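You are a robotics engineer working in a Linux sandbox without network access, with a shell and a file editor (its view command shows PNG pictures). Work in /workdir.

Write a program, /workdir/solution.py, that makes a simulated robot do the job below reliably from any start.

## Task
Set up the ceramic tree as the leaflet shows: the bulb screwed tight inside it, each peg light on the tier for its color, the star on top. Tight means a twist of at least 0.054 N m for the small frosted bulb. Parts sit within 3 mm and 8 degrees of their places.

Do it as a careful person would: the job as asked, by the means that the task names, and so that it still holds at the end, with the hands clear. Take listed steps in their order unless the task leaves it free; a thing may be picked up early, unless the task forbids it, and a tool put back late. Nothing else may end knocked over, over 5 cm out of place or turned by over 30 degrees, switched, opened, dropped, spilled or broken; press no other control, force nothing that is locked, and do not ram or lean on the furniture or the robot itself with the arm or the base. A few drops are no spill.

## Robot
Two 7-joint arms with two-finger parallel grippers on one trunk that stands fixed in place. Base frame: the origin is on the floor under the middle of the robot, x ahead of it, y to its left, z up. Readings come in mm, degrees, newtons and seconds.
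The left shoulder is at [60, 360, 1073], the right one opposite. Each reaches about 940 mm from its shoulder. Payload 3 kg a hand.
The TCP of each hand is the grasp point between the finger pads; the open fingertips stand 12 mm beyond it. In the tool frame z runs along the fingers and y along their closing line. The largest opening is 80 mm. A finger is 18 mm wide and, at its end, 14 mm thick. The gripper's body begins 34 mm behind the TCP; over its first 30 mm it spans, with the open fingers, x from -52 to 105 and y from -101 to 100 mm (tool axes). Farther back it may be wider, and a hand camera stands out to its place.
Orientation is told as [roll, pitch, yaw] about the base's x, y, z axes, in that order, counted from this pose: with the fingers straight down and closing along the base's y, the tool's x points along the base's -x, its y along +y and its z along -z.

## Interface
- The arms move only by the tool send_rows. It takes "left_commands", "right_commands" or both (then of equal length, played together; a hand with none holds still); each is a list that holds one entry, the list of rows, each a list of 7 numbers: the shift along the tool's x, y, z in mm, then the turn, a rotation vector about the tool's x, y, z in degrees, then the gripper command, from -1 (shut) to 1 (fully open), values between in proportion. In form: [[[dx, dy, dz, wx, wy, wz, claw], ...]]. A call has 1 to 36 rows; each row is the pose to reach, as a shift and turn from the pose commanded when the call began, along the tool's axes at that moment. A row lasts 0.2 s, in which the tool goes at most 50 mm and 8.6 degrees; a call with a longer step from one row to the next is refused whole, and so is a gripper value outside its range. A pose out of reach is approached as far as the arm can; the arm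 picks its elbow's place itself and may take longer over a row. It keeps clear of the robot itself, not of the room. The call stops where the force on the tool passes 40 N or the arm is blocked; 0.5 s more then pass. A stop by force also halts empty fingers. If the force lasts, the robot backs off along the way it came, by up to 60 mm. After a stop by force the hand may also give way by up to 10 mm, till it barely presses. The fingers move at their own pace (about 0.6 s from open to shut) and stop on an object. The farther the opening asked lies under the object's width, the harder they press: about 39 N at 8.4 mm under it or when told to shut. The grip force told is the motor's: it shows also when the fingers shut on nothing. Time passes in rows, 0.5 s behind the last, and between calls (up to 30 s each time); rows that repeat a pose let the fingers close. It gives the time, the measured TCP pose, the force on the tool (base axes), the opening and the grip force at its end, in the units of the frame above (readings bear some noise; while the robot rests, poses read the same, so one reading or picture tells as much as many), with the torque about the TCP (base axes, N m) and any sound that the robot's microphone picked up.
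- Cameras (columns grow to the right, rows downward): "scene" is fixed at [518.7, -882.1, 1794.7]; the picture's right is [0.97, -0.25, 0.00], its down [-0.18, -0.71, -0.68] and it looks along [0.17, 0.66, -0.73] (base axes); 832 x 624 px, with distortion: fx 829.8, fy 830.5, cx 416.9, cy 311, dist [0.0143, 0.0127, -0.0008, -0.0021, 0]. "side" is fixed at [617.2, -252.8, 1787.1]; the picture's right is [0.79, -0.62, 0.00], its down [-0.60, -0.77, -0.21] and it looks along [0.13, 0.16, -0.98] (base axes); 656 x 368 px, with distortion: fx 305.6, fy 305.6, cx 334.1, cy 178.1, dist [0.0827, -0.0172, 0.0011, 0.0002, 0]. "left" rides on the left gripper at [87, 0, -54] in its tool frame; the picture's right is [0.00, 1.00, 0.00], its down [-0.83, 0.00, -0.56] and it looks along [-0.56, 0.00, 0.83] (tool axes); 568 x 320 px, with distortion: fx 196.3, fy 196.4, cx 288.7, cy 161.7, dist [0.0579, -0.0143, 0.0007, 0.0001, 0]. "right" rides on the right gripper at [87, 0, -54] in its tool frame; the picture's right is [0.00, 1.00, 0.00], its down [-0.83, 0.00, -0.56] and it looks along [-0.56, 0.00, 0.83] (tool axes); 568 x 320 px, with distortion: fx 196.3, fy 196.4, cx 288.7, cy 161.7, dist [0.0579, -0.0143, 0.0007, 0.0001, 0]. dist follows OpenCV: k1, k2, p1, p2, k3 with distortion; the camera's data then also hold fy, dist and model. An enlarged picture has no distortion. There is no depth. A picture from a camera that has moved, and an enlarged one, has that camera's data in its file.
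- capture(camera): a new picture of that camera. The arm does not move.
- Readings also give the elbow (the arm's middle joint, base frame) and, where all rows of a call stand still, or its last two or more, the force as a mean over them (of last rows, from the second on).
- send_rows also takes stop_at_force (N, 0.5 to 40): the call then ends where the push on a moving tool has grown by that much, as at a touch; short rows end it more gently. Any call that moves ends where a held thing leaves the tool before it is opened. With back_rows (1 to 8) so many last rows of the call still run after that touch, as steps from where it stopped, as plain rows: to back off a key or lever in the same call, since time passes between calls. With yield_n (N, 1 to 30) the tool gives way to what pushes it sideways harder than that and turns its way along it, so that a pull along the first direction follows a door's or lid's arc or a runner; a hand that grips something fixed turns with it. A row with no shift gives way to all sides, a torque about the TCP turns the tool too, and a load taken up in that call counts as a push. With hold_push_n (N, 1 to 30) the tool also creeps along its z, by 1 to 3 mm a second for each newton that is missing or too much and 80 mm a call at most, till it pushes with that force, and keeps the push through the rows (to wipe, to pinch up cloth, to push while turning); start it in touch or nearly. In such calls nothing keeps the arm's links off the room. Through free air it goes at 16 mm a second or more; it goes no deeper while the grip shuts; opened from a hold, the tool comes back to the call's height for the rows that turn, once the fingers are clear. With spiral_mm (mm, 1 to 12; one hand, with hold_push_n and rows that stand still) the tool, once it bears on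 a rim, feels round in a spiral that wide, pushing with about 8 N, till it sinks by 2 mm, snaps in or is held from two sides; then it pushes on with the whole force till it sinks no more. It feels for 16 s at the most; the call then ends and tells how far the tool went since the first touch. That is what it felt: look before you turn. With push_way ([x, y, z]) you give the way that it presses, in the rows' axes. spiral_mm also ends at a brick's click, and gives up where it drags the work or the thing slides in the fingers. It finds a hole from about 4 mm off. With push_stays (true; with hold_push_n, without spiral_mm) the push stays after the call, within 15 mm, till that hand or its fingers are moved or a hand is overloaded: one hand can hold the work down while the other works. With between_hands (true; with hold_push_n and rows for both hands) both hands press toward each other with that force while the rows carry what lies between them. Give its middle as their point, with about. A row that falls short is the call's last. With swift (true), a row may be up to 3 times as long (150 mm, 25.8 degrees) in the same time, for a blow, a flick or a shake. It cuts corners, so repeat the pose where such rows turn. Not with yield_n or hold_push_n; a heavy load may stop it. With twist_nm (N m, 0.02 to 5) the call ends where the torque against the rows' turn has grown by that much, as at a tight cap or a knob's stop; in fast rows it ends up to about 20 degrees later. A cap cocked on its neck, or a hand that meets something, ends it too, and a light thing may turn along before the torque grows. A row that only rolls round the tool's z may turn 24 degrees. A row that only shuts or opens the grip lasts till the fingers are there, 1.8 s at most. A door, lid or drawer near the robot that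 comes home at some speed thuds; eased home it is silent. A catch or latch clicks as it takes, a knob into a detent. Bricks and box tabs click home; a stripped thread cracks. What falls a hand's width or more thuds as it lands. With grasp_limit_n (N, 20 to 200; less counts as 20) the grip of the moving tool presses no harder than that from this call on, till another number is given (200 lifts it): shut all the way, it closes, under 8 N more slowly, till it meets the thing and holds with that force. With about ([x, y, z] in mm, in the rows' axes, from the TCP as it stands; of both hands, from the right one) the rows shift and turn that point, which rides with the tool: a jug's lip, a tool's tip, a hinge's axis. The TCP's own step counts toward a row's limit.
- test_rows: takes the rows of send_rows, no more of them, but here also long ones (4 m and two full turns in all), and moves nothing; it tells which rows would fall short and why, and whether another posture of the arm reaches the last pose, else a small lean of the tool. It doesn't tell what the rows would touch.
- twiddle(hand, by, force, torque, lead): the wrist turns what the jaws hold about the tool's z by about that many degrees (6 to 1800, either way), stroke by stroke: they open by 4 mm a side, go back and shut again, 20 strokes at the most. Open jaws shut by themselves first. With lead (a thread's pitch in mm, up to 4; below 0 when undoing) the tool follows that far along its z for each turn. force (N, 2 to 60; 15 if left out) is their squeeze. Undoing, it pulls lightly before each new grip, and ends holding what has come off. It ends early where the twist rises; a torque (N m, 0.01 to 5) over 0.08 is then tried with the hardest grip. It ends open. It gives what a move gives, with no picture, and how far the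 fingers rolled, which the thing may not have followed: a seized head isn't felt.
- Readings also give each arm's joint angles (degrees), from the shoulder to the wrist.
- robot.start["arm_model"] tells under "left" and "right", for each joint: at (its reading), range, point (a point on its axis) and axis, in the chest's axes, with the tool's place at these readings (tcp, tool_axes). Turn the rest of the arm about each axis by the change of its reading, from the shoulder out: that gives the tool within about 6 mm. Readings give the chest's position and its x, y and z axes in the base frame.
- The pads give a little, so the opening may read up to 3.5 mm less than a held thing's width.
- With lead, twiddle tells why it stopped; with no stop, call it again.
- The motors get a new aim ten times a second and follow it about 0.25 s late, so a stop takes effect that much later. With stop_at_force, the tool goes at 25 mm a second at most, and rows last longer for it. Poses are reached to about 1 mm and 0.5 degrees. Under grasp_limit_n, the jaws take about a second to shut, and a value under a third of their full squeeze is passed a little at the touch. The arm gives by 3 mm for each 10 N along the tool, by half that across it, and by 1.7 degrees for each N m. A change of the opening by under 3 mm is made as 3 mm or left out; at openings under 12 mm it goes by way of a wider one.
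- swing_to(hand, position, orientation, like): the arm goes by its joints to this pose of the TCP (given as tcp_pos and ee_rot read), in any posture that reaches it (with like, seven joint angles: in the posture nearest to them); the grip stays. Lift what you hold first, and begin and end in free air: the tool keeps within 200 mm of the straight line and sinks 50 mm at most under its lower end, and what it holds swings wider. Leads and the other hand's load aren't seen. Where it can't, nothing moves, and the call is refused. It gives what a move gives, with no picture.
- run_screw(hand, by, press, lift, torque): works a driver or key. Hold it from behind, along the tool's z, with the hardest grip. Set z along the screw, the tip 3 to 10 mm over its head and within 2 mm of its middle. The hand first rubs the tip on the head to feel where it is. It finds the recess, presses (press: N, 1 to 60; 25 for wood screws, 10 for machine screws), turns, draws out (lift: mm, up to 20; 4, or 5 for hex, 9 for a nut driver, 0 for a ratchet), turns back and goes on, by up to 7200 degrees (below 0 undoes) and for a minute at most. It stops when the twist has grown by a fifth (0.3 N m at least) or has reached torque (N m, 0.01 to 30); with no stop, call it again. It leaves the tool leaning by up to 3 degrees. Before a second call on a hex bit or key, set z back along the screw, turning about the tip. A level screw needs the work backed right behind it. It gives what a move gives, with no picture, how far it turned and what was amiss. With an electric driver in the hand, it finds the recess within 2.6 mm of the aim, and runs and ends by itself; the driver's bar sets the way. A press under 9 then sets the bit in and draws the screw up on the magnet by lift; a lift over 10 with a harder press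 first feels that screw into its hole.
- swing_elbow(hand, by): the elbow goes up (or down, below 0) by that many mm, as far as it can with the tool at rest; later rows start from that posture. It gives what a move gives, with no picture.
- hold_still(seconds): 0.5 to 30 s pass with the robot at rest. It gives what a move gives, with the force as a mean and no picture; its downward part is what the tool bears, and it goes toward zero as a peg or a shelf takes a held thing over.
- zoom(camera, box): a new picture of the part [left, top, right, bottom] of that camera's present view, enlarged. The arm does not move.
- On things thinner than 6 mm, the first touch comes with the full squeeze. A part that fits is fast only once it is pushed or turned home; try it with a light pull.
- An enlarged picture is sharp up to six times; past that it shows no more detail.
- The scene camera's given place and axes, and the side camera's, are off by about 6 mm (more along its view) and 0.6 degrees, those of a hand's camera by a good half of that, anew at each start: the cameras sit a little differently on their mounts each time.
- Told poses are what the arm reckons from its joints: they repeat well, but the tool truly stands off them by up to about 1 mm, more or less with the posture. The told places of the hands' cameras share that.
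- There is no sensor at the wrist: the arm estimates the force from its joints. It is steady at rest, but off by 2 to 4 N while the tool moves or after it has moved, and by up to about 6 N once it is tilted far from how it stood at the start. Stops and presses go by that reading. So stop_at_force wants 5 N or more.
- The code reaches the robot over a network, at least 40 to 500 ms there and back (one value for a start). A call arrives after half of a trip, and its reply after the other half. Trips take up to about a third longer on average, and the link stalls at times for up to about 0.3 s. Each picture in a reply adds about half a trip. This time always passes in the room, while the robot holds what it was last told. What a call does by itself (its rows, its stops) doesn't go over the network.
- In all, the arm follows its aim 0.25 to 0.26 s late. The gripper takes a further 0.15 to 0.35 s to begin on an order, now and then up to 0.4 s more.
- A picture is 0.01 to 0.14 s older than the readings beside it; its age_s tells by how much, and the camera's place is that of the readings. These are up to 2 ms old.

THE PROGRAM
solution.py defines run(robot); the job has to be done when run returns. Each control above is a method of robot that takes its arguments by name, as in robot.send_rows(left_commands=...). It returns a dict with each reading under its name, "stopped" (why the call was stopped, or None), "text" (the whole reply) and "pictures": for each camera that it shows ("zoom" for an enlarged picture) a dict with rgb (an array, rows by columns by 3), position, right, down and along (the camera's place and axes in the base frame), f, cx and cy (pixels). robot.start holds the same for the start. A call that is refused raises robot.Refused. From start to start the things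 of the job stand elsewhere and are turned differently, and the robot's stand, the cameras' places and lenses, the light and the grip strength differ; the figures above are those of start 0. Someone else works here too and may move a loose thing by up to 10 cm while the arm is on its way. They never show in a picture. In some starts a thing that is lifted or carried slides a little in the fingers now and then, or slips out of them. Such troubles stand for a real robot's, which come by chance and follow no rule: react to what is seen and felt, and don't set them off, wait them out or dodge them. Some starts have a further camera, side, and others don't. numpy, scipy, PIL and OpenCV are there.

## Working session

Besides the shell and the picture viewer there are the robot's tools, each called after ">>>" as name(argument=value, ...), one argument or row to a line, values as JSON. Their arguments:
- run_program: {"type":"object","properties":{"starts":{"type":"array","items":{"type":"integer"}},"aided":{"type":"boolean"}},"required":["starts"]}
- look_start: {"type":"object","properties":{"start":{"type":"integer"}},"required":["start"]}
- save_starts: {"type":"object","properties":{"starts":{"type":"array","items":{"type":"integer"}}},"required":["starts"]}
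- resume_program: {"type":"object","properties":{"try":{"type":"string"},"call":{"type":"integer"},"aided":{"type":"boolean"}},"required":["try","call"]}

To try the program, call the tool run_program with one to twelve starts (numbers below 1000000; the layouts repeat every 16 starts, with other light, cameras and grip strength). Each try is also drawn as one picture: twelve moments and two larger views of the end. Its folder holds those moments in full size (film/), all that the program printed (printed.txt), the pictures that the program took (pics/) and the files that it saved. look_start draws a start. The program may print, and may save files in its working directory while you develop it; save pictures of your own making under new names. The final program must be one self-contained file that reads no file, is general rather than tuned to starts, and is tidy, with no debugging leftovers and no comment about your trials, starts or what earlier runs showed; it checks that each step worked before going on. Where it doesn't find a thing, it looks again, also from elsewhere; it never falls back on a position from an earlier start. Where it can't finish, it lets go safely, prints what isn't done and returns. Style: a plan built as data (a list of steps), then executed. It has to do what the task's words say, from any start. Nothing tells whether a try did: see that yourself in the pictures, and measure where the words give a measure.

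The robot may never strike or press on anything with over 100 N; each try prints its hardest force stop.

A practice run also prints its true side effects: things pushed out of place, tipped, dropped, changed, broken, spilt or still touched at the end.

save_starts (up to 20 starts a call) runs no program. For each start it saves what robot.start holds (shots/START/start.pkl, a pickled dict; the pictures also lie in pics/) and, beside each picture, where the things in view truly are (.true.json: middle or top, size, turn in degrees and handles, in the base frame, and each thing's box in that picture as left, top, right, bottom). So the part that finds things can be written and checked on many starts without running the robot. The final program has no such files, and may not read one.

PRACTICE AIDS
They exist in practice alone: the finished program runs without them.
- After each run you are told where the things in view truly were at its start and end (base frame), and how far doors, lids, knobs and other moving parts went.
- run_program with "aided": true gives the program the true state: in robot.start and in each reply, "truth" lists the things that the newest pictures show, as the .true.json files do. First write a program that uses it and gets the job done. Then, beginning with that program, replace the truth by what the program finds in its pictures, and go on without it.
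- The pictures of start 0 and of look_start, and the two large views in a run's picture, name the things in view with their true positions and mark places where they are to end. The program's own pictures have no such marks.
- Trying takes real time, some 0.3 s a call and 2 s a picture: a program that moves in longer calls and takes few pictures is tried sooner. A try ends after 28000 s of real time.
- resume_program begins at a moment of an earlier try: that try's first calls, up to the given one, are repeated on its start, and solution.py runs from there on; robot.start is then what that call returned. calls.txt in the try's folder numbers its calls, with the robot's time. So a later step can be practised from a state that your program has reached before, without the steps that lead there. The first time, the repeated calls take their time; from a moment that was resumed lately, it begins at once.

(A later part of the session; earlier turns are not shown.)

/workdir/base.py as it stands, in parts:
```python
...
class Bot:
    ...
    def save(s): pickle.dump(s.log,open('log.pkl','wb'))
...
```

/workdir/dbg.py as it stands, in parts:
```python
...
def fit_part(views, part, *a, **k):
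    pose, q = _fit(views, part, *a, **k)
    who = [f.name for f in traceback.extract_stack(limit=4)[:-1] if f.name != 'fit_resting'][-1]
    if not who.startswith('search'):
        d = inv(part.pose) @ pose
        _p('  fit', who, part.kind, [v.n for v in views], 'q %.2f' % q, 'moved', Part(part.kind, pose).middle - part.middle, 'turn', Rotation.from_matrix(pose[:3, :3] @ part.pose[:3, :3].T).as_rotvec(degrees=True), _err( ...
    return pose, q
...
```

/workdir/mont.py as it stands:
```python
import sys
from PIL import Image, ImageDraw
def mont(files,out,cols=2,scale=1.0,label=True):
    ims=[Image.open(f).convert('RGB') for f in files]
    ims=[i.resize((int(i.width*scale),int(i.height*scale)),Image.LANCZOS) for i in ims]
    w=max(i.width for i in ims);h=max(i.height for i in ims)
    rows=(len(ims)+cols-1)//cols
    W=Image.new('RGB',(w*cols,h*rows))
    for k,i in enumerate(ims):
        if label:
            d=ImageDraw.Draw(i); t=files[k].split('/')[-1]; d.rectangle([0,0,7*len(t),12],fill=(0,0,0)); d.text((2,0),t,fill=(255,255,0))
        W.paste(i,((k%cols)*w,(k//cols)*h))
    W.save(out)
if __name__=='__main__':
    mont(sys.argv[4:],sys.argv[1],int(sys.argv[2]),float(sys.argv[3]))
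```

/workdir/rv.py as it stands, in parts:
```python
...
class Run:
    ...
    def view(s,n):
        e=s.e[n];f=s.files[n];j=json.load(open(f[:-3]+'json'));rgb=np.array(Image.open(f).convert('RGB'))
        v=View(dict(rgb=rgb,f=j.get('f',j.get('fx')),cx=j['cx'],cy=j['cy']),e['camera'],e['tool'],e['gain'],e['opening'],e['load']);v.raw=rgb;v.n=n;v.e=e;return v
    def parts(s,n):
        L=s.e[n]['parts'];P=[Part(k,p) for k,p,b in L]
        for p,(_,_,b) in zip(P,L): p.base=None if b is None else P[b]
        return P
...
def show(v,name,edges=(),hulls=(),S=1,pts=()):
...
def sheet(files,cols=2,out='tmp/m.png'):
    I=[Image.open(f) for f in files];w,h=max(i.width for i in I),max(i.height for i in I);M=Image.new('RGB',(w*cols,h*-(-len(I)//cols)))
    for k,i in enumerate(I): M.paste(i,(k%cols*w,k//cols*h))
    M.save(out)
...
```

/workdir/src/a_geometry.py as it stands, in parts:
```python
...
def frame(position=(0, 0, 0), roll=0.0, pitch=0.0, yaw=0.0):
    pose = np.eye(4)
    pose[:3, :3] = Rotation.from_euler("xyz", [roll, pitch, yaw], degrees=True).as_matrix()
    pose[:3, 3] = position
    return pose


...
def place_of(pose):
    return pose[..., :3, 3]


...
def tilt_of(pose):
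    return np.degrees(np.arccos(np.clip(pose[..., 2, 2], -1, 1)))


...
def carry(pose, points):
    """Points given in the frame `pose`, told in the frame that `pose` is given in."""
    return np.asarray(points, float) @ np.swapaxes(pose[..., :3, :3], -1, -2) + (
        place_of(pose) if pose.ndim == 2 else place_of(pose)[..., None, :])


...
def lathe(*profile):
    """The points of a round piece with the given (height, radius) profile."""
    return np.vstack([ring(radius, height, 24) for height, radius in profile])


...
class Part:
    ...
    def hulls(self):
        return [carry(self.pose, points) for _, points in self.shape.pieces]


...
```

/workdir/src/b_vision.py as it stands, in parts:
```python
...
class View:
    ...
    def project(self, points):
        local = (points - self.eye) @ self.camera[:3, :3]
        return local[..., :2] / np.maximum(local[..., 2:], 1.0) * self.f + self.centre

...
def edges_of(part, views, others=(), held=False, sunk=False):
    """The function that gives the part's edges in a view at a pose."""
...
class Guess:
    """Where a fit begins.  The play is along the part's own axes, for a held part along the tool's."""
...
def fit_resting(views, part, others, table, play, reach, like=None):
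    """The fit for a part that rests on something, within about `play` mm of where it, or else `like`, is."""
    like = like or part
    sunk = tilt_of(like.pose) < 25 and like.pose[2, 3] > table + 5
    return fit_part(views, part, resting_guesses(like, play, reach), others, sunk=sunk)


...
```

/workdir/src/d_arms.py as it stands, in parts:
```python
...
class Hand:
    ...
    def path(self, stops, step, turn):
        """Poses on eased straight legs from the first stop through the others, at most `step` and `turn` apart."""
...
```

```bash
cd /workdir && cat > t40.py <<'E'
from rv import *
import sys
for r in sorted(glob.glob('runs/018*')):
    R=Run(os.path.basename(r)); print('==',r)
    L=[l for l in open(r+'/dbg.txt') if 'fit sits_well' in l]
    last=None
    for l in L:
        n=int(l[1:5]); k=l.split('sits_well ')[1].split()[0]
        if n not in R.e or k in('tree',): continue
        P=[p for p in R.parts(n) if p.kind==k and p.base]
        if n==last: continue
        last=n
        if sum(int(x[1:5])==n for x in L)>1: continue
        print(l[:190].rstrip())
E
python t40.py | grep -v "^\[.*\], " | cut -c1-170
```

```text
== runs/018_start1600
[ 252  469.8]   fit sits_well bulb [252] q 0.29 moved [-0.1  1.2  1. ] turn [ 2.2 -0.2 -0.4] ERR [  8.9 -26.7  16.7] tilt 2.2/94
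[ 256  477.1]   fit sits_well bulb [254, 256] q 0.12 moved [ 0.9 -0.9  0.8] turn [ 2.   0.2 -0.4] ERR [  9.8 -28.8  16.5] tilt 2.0/94
== runs/018_start1603
[ 143  258.7]   fit sits_well bulb [143] q 0.92 moved [ 0.5 -0.5 -3. ] turn [ 1.1  0.3 -1.6] ERR [-0.1  2.5  1.6] tilt 1.2/0
[ 206  434.3]   fit sits_well red [206] q 1.00 moved [ 0.2 -0.2  5.1] turn [3.  0.5 1.1] ERR [0.1 1.2 1.7] tilt 3.1/0
[ 210  440.9]   fit sits_well red [208, 210] q 0.96 moved [ 0.1 -0.5  5.3] turn [0.3 0.2 0.4] ERR [0.  0.9 1.9] tilt 0.5/0
[ 249  511.3]   fit sits_well red [249] q 1.00 moved [0.2 0.4 2.5] turn [-2.5 -2.2  0.3] ERR [ 0.9 -0.5  1.1] tilt 3.2/0
[ 270  543.8]   fit sits_well red [270] q 0.99 moved [-0.4  0.   2.6] turn [ 2.  -2.4  1. ] ERR [-0.1  0.3  1.8] tilt 3.2/0
[ 294  589.3]   fit sits_well red [294] q 1.00 moved [0.1 0.6 2.6] turn [-4.  -0.2  0. ] ERR [ 1.9 -1.5  1. ] tilt 3.8/0
[ 334  652.2]   fit sits_well red [334] q 0.98 moved [-0.2 -0.7  2.6] turn [ 3.6 -1.7  1. ] ERR [0.1 1.1 1.7] tilt 4.1/0
[ 354  678.4]   fit sits_well yellow [354] q 0.98 moved [-0.2 -0.4  1.8] turn [ 0.3 -2.2 -1.3] ERR [0.7 0.7 1.3] tilt 2.3/0
[ 375  706.5]   fit sits_well yellow [375] q 0.99 moved [-0.  -0.3  2.4] turn [ 3.   0.7 -0.4] ERR [-0.2  1.3  2. ] tilt 3.0/0
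[ 402  750.8]   fit sits_well yellow [402] q 0.95 moved [0.4 1.2 1.4] turn [-2.1 -0.1 -1.1] ERR [ 1.4 -2.4  0.4] tilt 1.8/0
[ 497  904.5]   fit sits_well yellow [497] q 0.99 moved [0.6 0.8 1.4] turn [-3.   1.5 -0.7] ERR [ 1.  -1.5  1. ] tilt 3.2/0
[ 520  941.6]   fit sits_well blue [520] q 0.85 moved [-0.2 -0.3  2.3] turn [ 2.3 -2.9 -1.4] ERR [0.3 1.1 1.6] tilt 3.5/0
[ 542  979.0]   fit sits_well blue [542] q 0.95 moved [-0.1  0.6  1.5] turn [-2.7 -1.2 -1.6] ERR [ 1.6 -1.1  0.6] tilt 2.8/0
[ 581 1037.6]   fit sits_well blue [581] q 0.96 moved [-0.4 -0.7  2. ] turn [ 4.  -0.3  1.1] ERR [0.1 0.4 1.7] tilt 4.0/0
[ 604 1074.4]   fit sits_well star [604] q 0.99 moved [-0.1  0.2  0.4] turn [-0.6 -0.2 -0. ] ERR [ 1.4 -0.9 -0.2] tilt 0.4/0 yaw 109.7/-70.0
== runs/018_start1605
[ 424  900.5]   fit sits_well bulb [424] q 0.98 moved [ 1.5  1.7 -4.8] turn [-1.9  1.9 -1.9] ERR [-0.9  0.3  2.2] tilt 2.7/0
[ 431  922.1]   fit sits_well bulb [428, 431] q 0.75 moved [ 2.6 -0.4 -6. ] turn [ 0.1 -0.5  0.1] ERR [ 0.4 -1.6  1.1] tilt 0.5/0
[ 545 1221.0]   fit sits_well red [545] q 0.86 moved [-0.6 -0.4  4.6] turn [-1.   1.6 -0.4] ERR [ 0.1 -0.5  0.7] tilt 1.9/0
[ 549 1228.5]   fit sits_well red [547, 549] q 0.92 moved [-0.2 -0.2  4.8] turn [ 0.7 -0.4 -1.1] ERR [ 0.5 -0.4  0.9] tilt 0.7/0
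[ 592 1303.8]   fit sits_well red [592] q 0.99 moved [-0.7  0.   2.8] turn [-4.1 -0.9 -0.6] ERR [-2.4 -0.8  2. ] tilt 4.4/0
[ 596 1309.2]   fit sits_well red [594, 596] q 0.91 moved [-1.   1.4  3.8] turn [-0.4 -0.  -0.5] ERR [-2.7  0.6  2.9] tilt 0.6/0
[ 636 1372.6]   fit sits_well red [636] q 0.96 moved [-0.1 -0.4  2.7] turn [ 2.9 -0.3 -1.2] ERR [ 0.2 -0.6  1.7] tilt 2.8/0
[ 696 1471.8]   fit sits_well red [696] q 0.94 moved [-0.3 -0.6  1.7] turn [ 1.  -1.   1.5] ERR [ 1.1 -0.6  0.8] tilt 1.2/0
== runs/018_start1606
[ 107  204.3]   fit sits_well bulb [107] q 0.92 moved [-0.   1.1 -0.8] turn [0.9 0.4 0.1] ERR [-0.4 -0.5 -0.1] tilt 1.0/0
[ 167  401.0]   fit sits_well red [167] q 0.99 moved [-0.6 -0.2  4.3] turn [ 2.8 -2.6 -0.7] ERR [-0.2  0.3  1.6] tilt 4.0/0
[ 171  406.9]   fit sits_well red [169, 171] q 0.91 moved [-0.7 -0.2  4.3] turn [-0.7 -0.5 -0.9] ERR [-0.3  0.4  1.6] tilt 0.7/0
[ 209  476.2]   fit sits_well red [209] q 0.96 moved [-0.2  0.4  1.9] turn [-1.9 -1.1  0.8] ERR [-0.2 -1.2 -0.2] tilt 1.9/0
[ 230  512.4]   fit sits_well red [230] q 0.99 moved [-0.4 -0.4  2.5] turn [ 1.2 -3.6  1.1] ERR [ 0.8 -0.5  1.3] tilt 3.9/0
[ 269  581.6]   fit sits_well red [269] q 0.98 moved [-0.3 -0.9  1.8] turn [ 0.2 -1.9 -0.6] ERR [-1.1 -0.7 -0. ] tilt 1.7/0
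[ 292  621.7]   fit sits_well red [292] q 0.99 moved [ 0.2 -0.2  3.4] turn [3.8 0.8 0.3] ERR [-0.2  0.   2.1] tilt 4.0/0
[ 296  628.9]   fit sits_well red [294, 296] q 0.96 moved [ 0.4 -0.7  2.9] turn [ 0.2 -0.5  1.3] ERR [-0.  -0.5  1.6] tilt 0.5/0
[ 333  694.0]   fit sits_well yellow [333] q 0.97 moved [-0.5  0.2  2.1] turn [ 1.1 -2.6 -1. ] ERR [0.3 0.5 1.3] tilt 2.9/0
[ 354  725.5]   fit sits_well yellow [354] q 0.99 moved [ 0.2 -0.5  2.1] turn [ 4.2 -0.   1.3] ERR [0.1 0.4 1.8] tilt 4.5/0
[ 396  804.0]   fit sits_well yellow [396] q 0.91 moved [-0.1 -0.3  2.1] turn [ 1.2 -1.6  0.5] ERR [ 0.2 -0.   1.3] tilt 2.1/0
[ 417  838.6]   fit sits_well yellow [417] q 0.98 moved [-0.3  0.2  2.3] turn [-0.3 -2.3  1.2] ERR [1.1 0.1 1.1] tilt 2.5/0
[ 438  870.8]   fit sits_well blue [438] q 0.91 moved [-0.4  0.1  2.1] turn [ 1.7 -2.6  0. ] ERR [1.2 0.3 1.2] tilt 3.2/0
[ 511 1011.4]   fit sits_well blue [511] q 0.96 moved [-0.6  0.   2.2] turn [-1.8 -3.3 -1.2] ERR [ 0.4 -0.5  1.1] tilt 3.5/0
[ 588 1164.0]   fit sits_well blue [588] q 0.94 moved [0.4 0.1 1.5] turn [-5.6  1.8 -0.3] ERR [0.7 1.5 2. ] tilt 6.2/0
[ 611 1204.8]   fit sits_well star [611] q 0.98 moved [ 0.3 -0.2  0.8] turn [-0.4 -0.1  0.9] ERR [-0.2 -0.4  0.4] tilt 0.5/0 yaw 124.6/-56.0
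== runs/018_start1607
[ 118  228.0]   fit sits_well bulb [118] q 0.90 moved [ 0.7  0.2 -2.9] turn [ 2.1 -4.4  0.8] ERR [2.  0.9 1.1] tilt 4.9/0
[ 205  459.1]   fit sits_well red [205] q 0.92 moved [-0.4 -0.5  2. ] turn [ 0.3 -1.3  1.1] ERR [-0.8 -0.7  0.6] tilt 1.0/0
[ 226  488.6]   fit sits_well red [226] q 0.92 moved [-0.3 -0.6  2.3] turn [ 2.6 -1.6 -1.3] ERR [-0.1  0.2  0.9] tilt 2.9/0
[ 249  531.6]   fit sits_well red [249] q 1.00 moved [-0.6  0.   2.1] turn [-1.4 -1.2 -1.3] ERR [-0.6 -0.9  1.9] tilt 1.9/0
[ 270  567.2]   fit sits_well red [270] q 0.99 moved [-0.   0.5  2.3] turn [-2.5  1.5  1.3] ERR [-1.8  1.4  2.1] tilt 2.9/0
[ 309  630.0]   fit sits_well red [309] q 0.98 moved [-0.3 -0.7  2.1] turn [2.6 0.3 1.1] ERR [-0.2  0.   0.8] tilt 2.5/0
[ 331  665.0]   fit sits_well yellow [331] q 0.95 moved [-0.4  0.3  1.7] turn [-2.2 -0.1  0.6] ERR [-1.8 -0.2  1.8] tilt 2.1/0
[ 353  702.2]   fit sits_well yellow [353] q 0.95 moved [-0.3  0.   1.3] turn [ 0.3 -2.5  0.3] ERR [-0.1 -0.4  0.3] tilt 2.3/0
[ 373  732.2]   fit sits_well yellow [373] q 0.97 moved [-0.4 -0.4  2.2] turn [ 3.7 -0.1 -0. ] ERR [-0.7  0.5  1.3] tilt 3.5/0
[ 412  800.0]   fit sits_well yellow [412] q 0.95 moved [-0.8  0.3  1.7] turn [-2.9 -0.6 -0.8] ERR [-1.4  0.5  2. ] tilt 2.9/0
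[ 433  836.2]   fit sits_well blue [433] q 0.83 moved [-0.4  0.   1.4] turn [ 1.7 -1.7 -0.9] ERR [0.2 0.1 0.3] tilt 2.2/0
[ 455  876.4]   fit sits_well blue [455] q 0.96 moved [-0.6  0.8  1.8] turn [-4.2 -1.4 -1.1] ERR [-1.2  0.6  2. ] tilt 4.3/0
[ 494  936.8]   fit sits_well blue [494] q 0.96 moved [-0.4 -0.6  2. ] turn [ 3.7  1.  -0.6] ERR [-0.7 -0.2  0.9] tilt 3.7/0
[ 516  975.9]   fit sits_well star [516] q 0.99 moved [-1.2  0.1  3.9] turn [-1.2 -0.3  1.1] ERR [-1.5  0.5  0.4] tilt 0.6/0 yaw 73.9/-106.0
[ 522  995.3]   fit sits_well star [519, 522] q 0.85 moved [-0.3 -0.8  4.9] turn [-0.6 -0.5  0.9] ERR [-0.6 -0.2  1.3] tilt 0.2/0 yaw 73.7/-106.0
== runs/018_start1612
[ 101  177.4]   fit sits_well bulb [101] q 0.96 moved [-0.1  0.1 -0.1] turn [-2.6 -2.7 -1.8] ERR [ 0.8 -2.1 -0.6] tilt 3.7/0
[ 161  348.6]   fit sits_well red [161] q 1.00 moved [-0.   0.   4.5] turn [-0.1 -3.  -1.9] ERR [ 0.5 -1.6  1. ] tilt 2.8/0
[ 165  357.5]   fit sits_well red [163, 165] q 0.90 moved [-0.7  0.1  4.4] turn [-0.1 -0.7  1.4] ERR [-0.1 -1.6  0.9] tilt 0.6/0
[ 203  419.3]   fit sits_well red [203] q 0.99 moved [-0.3 -0.2  2.3] turn [-1.  -2.2 -0.3] ERR [ 0.1  0.5 -0.2] tilt 2.3/0
[ 225  455.9]   fit sits_well red [225] q 0.99 moved [ 0.3 -0.6  2.2] turn [ 3.3 -1.2 -0.8] ERR [ 0.5 -1.1  0.4] tilt 3.2/0
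[ 271  542.1]   fit sits_well red [271] q 1.00 moved [0.3 0.3 3.2] turn [-4.2  0.7  1.9] ERR [-1.  -1.8  0.3] tilt 4.5/0
[ 275  549.8]   fit sits_well red [273, 275] q 0.72 moved [0.5 1.6 3.6] turn [-2.6 -0.3 -0.1] ERR [-0.8 -0.5  0.7] tilt 2.7/0
```

```bash
cd /workdir && python rv.py 018_start1603 199,202,206,208 1.0
```

```text
(no output)
```

View /workdir/tmp/m.png

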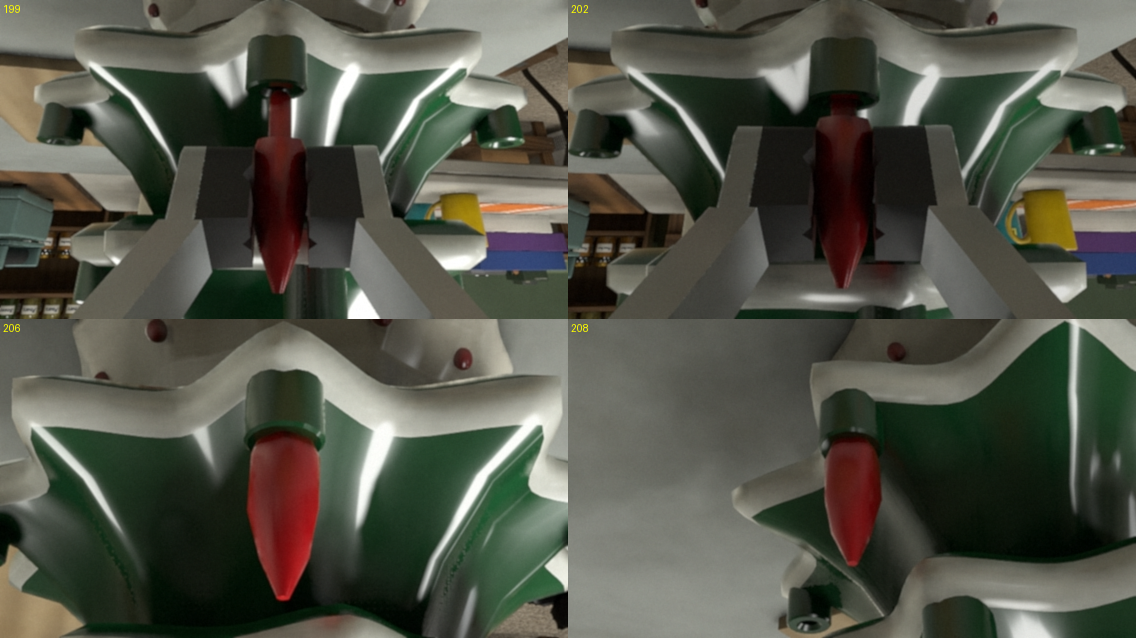

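```bash
cd /workdir && cat > t41.py <<'E'
from rv import *
R=Run('018_start1603');F=[]
for n in (249,270,354,520):
    v=R.view(n);P=R.parts(n);tree=[p for p in P if p.kind=='tree'][0]
    peg=min([p for p in P if p.base is tree],key=lambda p:norm(p.middle-place_of(v.tool@frame((0,0,55)))))
    tp,q=fit_resting([v],tree,P,750,1.5,3)
    print(n,q,place_of(tp)-place_of(tree.pose))
    pose=tp@inv(tree.pose)@peg.pose
    fp,q=fit_part([v],peg,[Guess(pose,(1,1,2,3,3,2),3)],P,sunk=True);print(q,place_of(inv(pose)@fp),tilt_of(inv(pose)@fp))
    fp2,q=fit_part([v],peg,[Guess(pose,(1,1,2,.3,.3,2),3)],P,sunk=True);print(q,place_of(inv(pose)@fp2),tilt_of(inv(pose)@fp2))
    f=show(v,f'v{n}',hulls=Part(peg.kind,pose).hulls()[1:]+[carry(pose,lathe((0,7),(11,7)))],edges=list(edges_of(peg,[v],P,sunk=True)(v,fp)),S=2.5)
    c=(v.project(peg.middle))*2.5;Image.open(f).crop((int(c[0]-200),int(c[1]-330),int(c[0]+200),int(c[1]+300))).save(f);F.append(f)
sheet(F,4)
E
python t41.py
```

```text
249 0.91967183 [-0.   0.3  0. ]
1.0 [ 0.4 -0.9  2.6] 3.501270088974637
0.98214287 [ 0.3 -0.7  2.1] 0.36308829621028804
270 0.98571426 [-0.3 -0.1  0.4]
0.9950762 [-0.1  0.7  2.4] 3.225218107801635
0.96730894 [-0.   0.4  2. ] 0.439143425049241
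354 0.9661017 [-0.3  0.2  0.2]
0.9808857 [ 0.6 -0.2  1.7] 2.4616127549455427
0.97214985 [ 0.4 -0.2  1.3] 0.41404874721471124
520 0.98717946 [0.2 0.5 0.5]
0.8518197 [0.8 0.3 1.8] 3.570646862983335
0.8452265 [0.6 0.3 1.1] 0.5546220557043933
```

View /workdir/tmp/m.png

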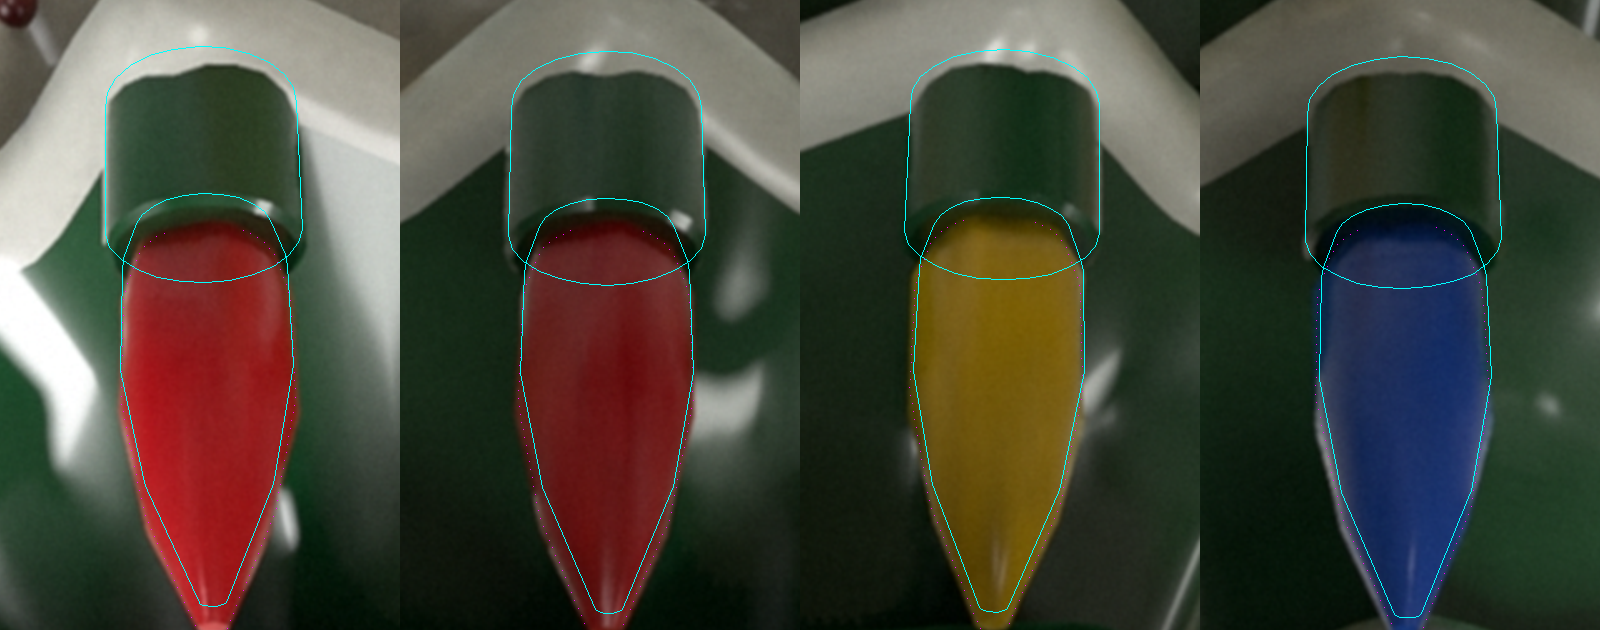

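```bash
cd /workdir && cat > lg.sh <<'E'
#!/bin/bash
awk -v a=$2 -v b=$3 '{n=substr($0,2,4)+0} n>=a&&n<=b' runs/$1*/dbg.txt | grep -v "^\[.*\]       [a-z]* \[.*tilt [0-9]* " | grep -v "      miss" | cut -c1-${W:-200}
E
chmod +x lg.sh; ./lg.sh 018_start1612 226 236;  ./lg.sh 018_start1612 255 312
```

```text
[ 226  461.0]      send_rows r [ 489.2 -449.  1104. ] [-0.2  0.   0.1] w 23.0 F [ 1.   0.5 -1.3] Tz 0.05   
[ 227  465.8]      swing_to r [ 490.3 -450.3 1103.2] [ 0.  -0.1  0.3] w 23.0 F [ 0.2 -0.1 -0.7] Tz -0.2 {'hand': 'right', 'position': [490.1, -450.0, 1103.0], 'orientation': [0, 0, 0], 'like': [-3.6, 
[ 228  465.8] MOVE left red seat up [ 720.1 -166.9  787.6] [  0. -26. -45.] -> [811.8 149.8 833.9] [  -0.2  -26.3 -105.1] cost 3.46 skew 0.0 w 11.6
[ 229  471.6]      send_rows l [ 695.2 -142.2  857.9] [  0.2 -26.  -45.1] w 23.5 F [-1.   1.1 -0.7] Tz 0.04   
[ 230  471.6]   fit locate red [230] q 0.89 moved [ 1.6 -0.6 -1.7] turn [0. 0. 0.] ERR [ 0.2 -1.  -0.6] tilt 0.0/0
[ 231  473.5]      send_rows l [ 713.2 -158.9  808. ] [  0.2 -26.  -45.2] w 23.5 F [-1.8  0.9 -0.7] Tz 0.1   
[ 232  473.5]   fit locate red [230, 232] q 0.75 moved [ 1.1 -0.9 -0.8] turn [0. 0. 0.] ERR [ 1.3 -1.9 -1.5] tilt 0.0/0
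[ 233  475.4]      send_rows l [ 723.2 -167.5  785.5] [  0.2 -26.  -45.2] w 23.2 F [-1.5  0.1  0.4] Tz 0.13   
[ 234  476.4]      send_rows l [ 722.6 -168.9  785.5] [ -0.2 -25.8 -45. ] w 23.2 F [-1.4  0.2  2. ] Tz 0.09   
[ 235  477.5]      send_rows l [ 722.2 -168.   785.3] [ -0.5 -26.1 -44.9] w 17.2 F [-1.7  0.7  0.7] Tz 0.07 {'grasp_limit_n': 20} stopped in row 1 (left hand): the force on the tool passed its limit a
[ 235  477.5] TROUBLE run:2069 | <lambda>:2044 | mount:1945 | <genexpr>:1945 | transfer:1833 | pick:1726 the fingers missed the red part
[ 236  479.1]      send_rows l [ 722.2 -168.1  785.4] [ -0.5 -26.1 -44.8] w 23.2 F [-1.3  0.7  0.4] Tz 0.09   
[ 255  516.2]      send_rows l [ 710.3 -165.6  808. ] [  0.  -26.4 -15.2] w 23.2 F [-1.8  1.8  1.5] Tz 0.1   
[ 256  516.2]   fit locate red [254, 256] q 0.78 moved [ 0.9 -0.2 -0.6] turn [0. 0. 0.] ERR [ 1.8 -0.2 -0.9] tilt 0.0/0
[ 257  518.1]      send_rows l [ 721.8 -168.7  785.8] [  0.3 -25.7 -15.3] w 23.2 F [-1.8  2.   0.4] Tz 0.06   
[ 258  520.1]      send_rows l [ 721.8 -168.7  785.9] [  0.2 -25.7 -14.8] w 11.5 F [-0.9  1.3  0.2] Tz 0.07 {'grasp_limit_n': 20}  
[ 259  522.5]      send_rows l [ 721.2 -169.   831.6] [  0.2 -25.7 -14.8] w 11.5 F [-1.3  0.6 -1.2] Tz 0.04   
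[ 260  530.4]      send_rows l [816.9 168.2 911.3] [   0.5  -25.9 -104.9] w 11.5 F [-1.2 -0.1 -0.8] Tz 0.1   
[ 261  530.4]   fit check_load red [261] q 0.68 moved [ 0.5  0.7 -0.2] turn [ 0.2 -0.6  0.1] ERR [-1.5 -4.2 -1. ] tilt 0.8/1
[ 262  530.4]   fit locate tree [262] q 0.91 moved [-1.  -2.1 -0.5] turn [ 0.   0.4 -0.2] ERR [-0.4 -3.4 -0.8] tilt 0.4/0 yaw -138.1/-138.0
[ 263  533.1]      send_rows l [809.7 149.6 849.5] [  -0.6  -26.2 -104.6] w 11.5 F [-1.6  0.5 -1.1] Tz 0.05   
[ 264  533.1]   fit check_load red [264] q 0.81 moved [0.1 0.6 0.2] turn [-0.5  0.1  0. ] ERR [-1.6 -2.9 -1.2] tilt 0.7/0
[ 264  533.1]   fit locate tree [262, 264] q 0.81 moved [ 0.3 -0.1 -1.1] turn [ 0.2  0.2 -0.1] ERR [-0.  -3.6 -1.9] tilt 0.6/0 yaw -138.2/-138.0
[ 265  534.5]      send_rows l [810.4 148.3 848.4] [  -1.3  -26.  -104.3] w 11.5 F [-1.5  0.4 -0.9] Tz 0.11   
[ 266  536.4]      send_rows l [810.  147.3 841.8] [  -0.7  -25.7 -105. ] w 11.5 F [-1.3  2.7  0. ] Tz 0.18   
[ 267  536.4]   fit height_over red [267] q 0.65 moved [ 0.2  0.2 -0.1] turn [-0.2 -0.5  0.1] ERR [-1.4 -2.9 -1.9] tilt 0.3/0
[ 267  536.4]   fit height_over tree [267] q 0.86 moved [0.  0.  0.3] turn [ 0.2  0.  -0.5] ERR [-0.  -3.7 -1.6] tilt 0.6/0 yaw -138.6/-138.0
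[ 267  536.4]    HEIGHT_OVER 7.541
[ 268  538.4]      send_rows l [810.6 147.4 835.5] [  -1.3  -25.9 -104.3] w 11.5 F [-1.9  0.   0.2] Tz 0.0   
[ 269  540.1]      send_rows l [810.5 147.5 835. ] [  -1.3  -25.9 -104.3] w 23.5 F [-1.5  0.  -1.1] Tz 0.15   
[ 270  542.1]      send_rows l [817.5 170.2 884.9] [  -1.3  -25.9 -104.3] w 23.5 F [-1.  -0.1 -0.9] Tz -0.03   
[ 271  542.1]   fit sits_well red [271] q 1.00 moved [0.3 0.3 3.2] turn [-4.2  0.7  1.9] ERR [-1.  -1.8  0.3] tilt 4.5/0
[ 272  545.1]      send_rows l [795.2 168.9 900.9] [  0.2 -19.8 -60.2] w 23.5 F [-1.  -0.1 -0.6] Tz 0.13   
[ 274  549.8]      send_rows l [808.  143.5 906.3] [   0.3   -0.1 -149.8] w 23.5 F [-0.8  0.5 -1.5] Tz 0.1   
[ 275  549.8]   fit sits_well red [273, 275] q 0.72 moved [0.5 1.6 3.6] turn [-2.6 -0.3 -0.1] ERR [-0.8 -0.5  0.7] tilt 2.7/0
[ 275  549.8] TROUBLE run:2069 | <lambda>:2044 | mount:1945 | <genexpr>:1945 | transfer:1835 | place:1850 | confirm:1808 the red part is not in its seat
[ 276  551.4]      send_rows l [807.9 143.4 906.3] [   0.3   -0.1 -149.8] w 23.5 F [-0.7  0.5 -1.5] Tz 0.12   
[ 277  553.1]      send_rows l [808.2 143.4 941. ] [   0.3   -0.1 -149.8] w 23.5 F [-0.1  1.1 -2.1] Tz -0.06   
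[ 278  560.0]      send_rows l [ 600.7  329.8 1101.5] [ 0.2  0.  -0.2] w 23.5 F [ 1.2 -0.2 -1.6] Tz 0.08   
[ 280  562.7]      send_rows l [ 601.4  110.1 1100.4] [0.2 0.  0.1] w 23.5 F [-1.6  1.3  0.3] Tz 0.06   
[ 282  565.0]      send_rows l [ 729.9  200.3 1079.6] [ 0.  12.   0.1] w 23.5 F [-2.9 -1.1 -0.1] Tz 0.11   
[ 284  568.5]      send_rows l [ 490.4  449.7 1103. ] [ 0.   0.2 -0.2] w 23.5 F [-1.  -0.5 -1.9] Tz 0.02   
[ 285  570.2]      swing_to l [ 489.8  450.  1103.2] [ 0.1 -0.3 -0.2] w 23.5 F [-0.3  0.2 -1.2] Tz 0.19 {'hand': 'left', 'position': [490.1, 450.0, 1103.0], 'orientation': [0, 0, 0], 'like': [-0.8, -2
[ 286  572.4]      send_rows r [ 600.5 -330.3 1099.6] [0.1 0.1 0.1] w 23.0 F [-0.6 -0.3 -0.5] Tz -0.15   
[ 288  575.1]      send_rows r [ 600.5 -109.5 1099.1] [0. 0. 0.] w 23.0 F [-0.3 -0.1 -0.8] Tz -0.04   
[ 290  577.4]      send_rows r [ 730.4 -200.4 1080.1] [-0.4 11.6  0.2] w 23.0 F [-0.5 -0.5 -0.5] Tz -0.16   
[ 291  577.4] IDENTIFY True 16 table 750.1244337853364 3s
[ 291  577.4]       boards [(array([740.4, 297.6]), 160, array([143.8, 109.5])), (array([ 747.7, -170.6]), 180, array([109.,  85.]))]
[ 292  584.7]      send_rows r [ 489.6 -448.8 1103.7] [0.  0.4 0.1] w 23.0 F [ 0.3  0.3 -0.3] Tz -0.16   
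[ 293  584.7] MOVE left red seat up [811.3 148.8 831.2] [  2.9 -34.8 -91.5] -> [811.3 149.6 833.8] [  -0.1  -26.2 -105.1] cost 5.05 skew 0.0 w 11.6
[ 294  589.6]      send_rows l [809.1 195.7 895.2] [  2.3 -34.9 -90.9] w 23.5 F [-1.7 -0.4 -0.7] Tz 0.16   
[ 295  589.6]   fit locate red [295] q 0.99 moved [-2.1  1.3  5.7] turn [ 2.6  1.9 -0.2] ERR [-0.5 -0.8  1.3] tilt 6.3/0
[ 296  591.4]      send_rows l [808.9 164.7 857.7] [  0.5 -32.4 -90.5] w 23.5 F [-0.7  1.1 -0.7] Tz 0.03   
[ 297  591.4]   fit locate red [295, 297] q 0.84 moved [ 0.3 -4.2 -1.7] turn [0. 0. 0.] ERR [-0.2 -5.1 -0.4] tilt 6.3/0
[ 298  593.5]      send_rows l [810.6 147.4 835.3] [  0.5 -32.4 -90.5] w 23.5 F [-1.2  0.9  0.1] Tz 0.24   
[ 299  594.5]      send_rows l [809.4 145.9 835.3] [  0.4 -31.9 -90.4] w 23.5 F [-1.8  0.7 -0.5] Tz 0.08   
[ 300  596.5]      send_rows l [809.6 145.2 836. ] [  0.5 -31.9 -89.9] w 11.5 F [-1.1  0.1 -0.4] Tz 0.14 {'grasp_limit_n': 20}  
[ 301  598.9]   WORLD green ceramic tree [770.  78. 883.] -> [767.  71. 886.] tcp dist 86
[ 301  598.9]      send_rows l [809.6 145.6 881.6] [  0.5 -31.9 -90. ] w 11.5 F [-1.4  0.7 -1.1] Tz 0.02   
[ 302  600.5]      send_rows l [815.2 167.2 910.1] [   0.1  -26.  -104.9] w 11.5 F [-0.9  1.7 -1.9] Tz 0.04   
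[ 303  600.5]   fit check_load red [303] q 0.75 moved [0.8 2.9 0.1] turn [ 1.3 -0.9  0.1] ERR [-1.4 -4.2 -1.1] tilt 1.3/5
[ 304  600.5]   fit locate tree [304] q 0.22 moved [ 0.7 -0.5  0.2] turn [-0.  -0.1  1.3] ERR [ 4.6  5.8 -5.6] tilt 0.2/8 yaw -136.9/-138.0
[ 304  600.5]   fit locate tree [304] q 0.33 moved [-14.3 -18.6  -0. ] turn [ 0.   0.  -0.5] ERR [-10.4 -12.4  -5.9] tilt 0.2/8 yaw -138.7/-138.0
[ 304  600.5] TROUBLE run:2069 | <lambda>:2044 | mount:1945 | <genexpr>:1945 | transfer:1835 | place:1846 | insert:1762 | locate:1655 the tree part is not where it was
[ 305  602.1]      send_rows l [815.2 167.1 910.3] [   0.1  -26.  -104.9] w 11.5 F [-1.   1.6 -1.9] Tz 0.03   
[ 306  604.2]      send_rows l [809.9 141.8 882. ] [  0.6 -31.7 -90. ] w 11.5 F [-1.9  1.3 -1.2] Tz 0.07   
[ 307  607.8]   WORLD green ceramic tree [767.  71. 886.] -> [781. 104. 888.] tcp dist 68
[ 307  607.8]      send_rows l [816.5 154.4 858.6] [  0.9 -31.7 -89.9] w 11.3 F [ 2.5 15.9 31.4] Tz -0.14   
[ 308  611.8]   WORLD green ceramic tree [781. 104. 888.] -> [683. 244. 809.] tcp dist 216
[ 308  611.8]      send_rows l [793.4 429.3 798.8] [  0.1 -32.1 -89.7] w 11.5 F [-1.7 -0.1 -0.9] Tz 0.03   ['heard: thud']
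[ 309  613.4]      send_rows l [779.3 461.4 821.9] [  0.1 -32.1 -89.7] w 11.5 F [-2.  -0.2 -1.3] Tz 0.14   
[ 310  617.0]      send_rows l [780.3 461.4 776.6] [  0.9 -31.5 -90.1] w 11.5 F [-2.   0.5 -0.1] Tz 0.08   
[ 311  618.8]      send_rows l [780.3 461.4 776.7] [  0.9 -31.5 -90.1] w 23.5 F [-1.9  0.4 -0.1] Tz 0.08   
[ 312  620.6]      send_rows l [780.  481.  805.9] [  0.9 -31.5 -90.1] w 23.5 F [-1.4 -0.5 -0.8] Tz 0.05   
```

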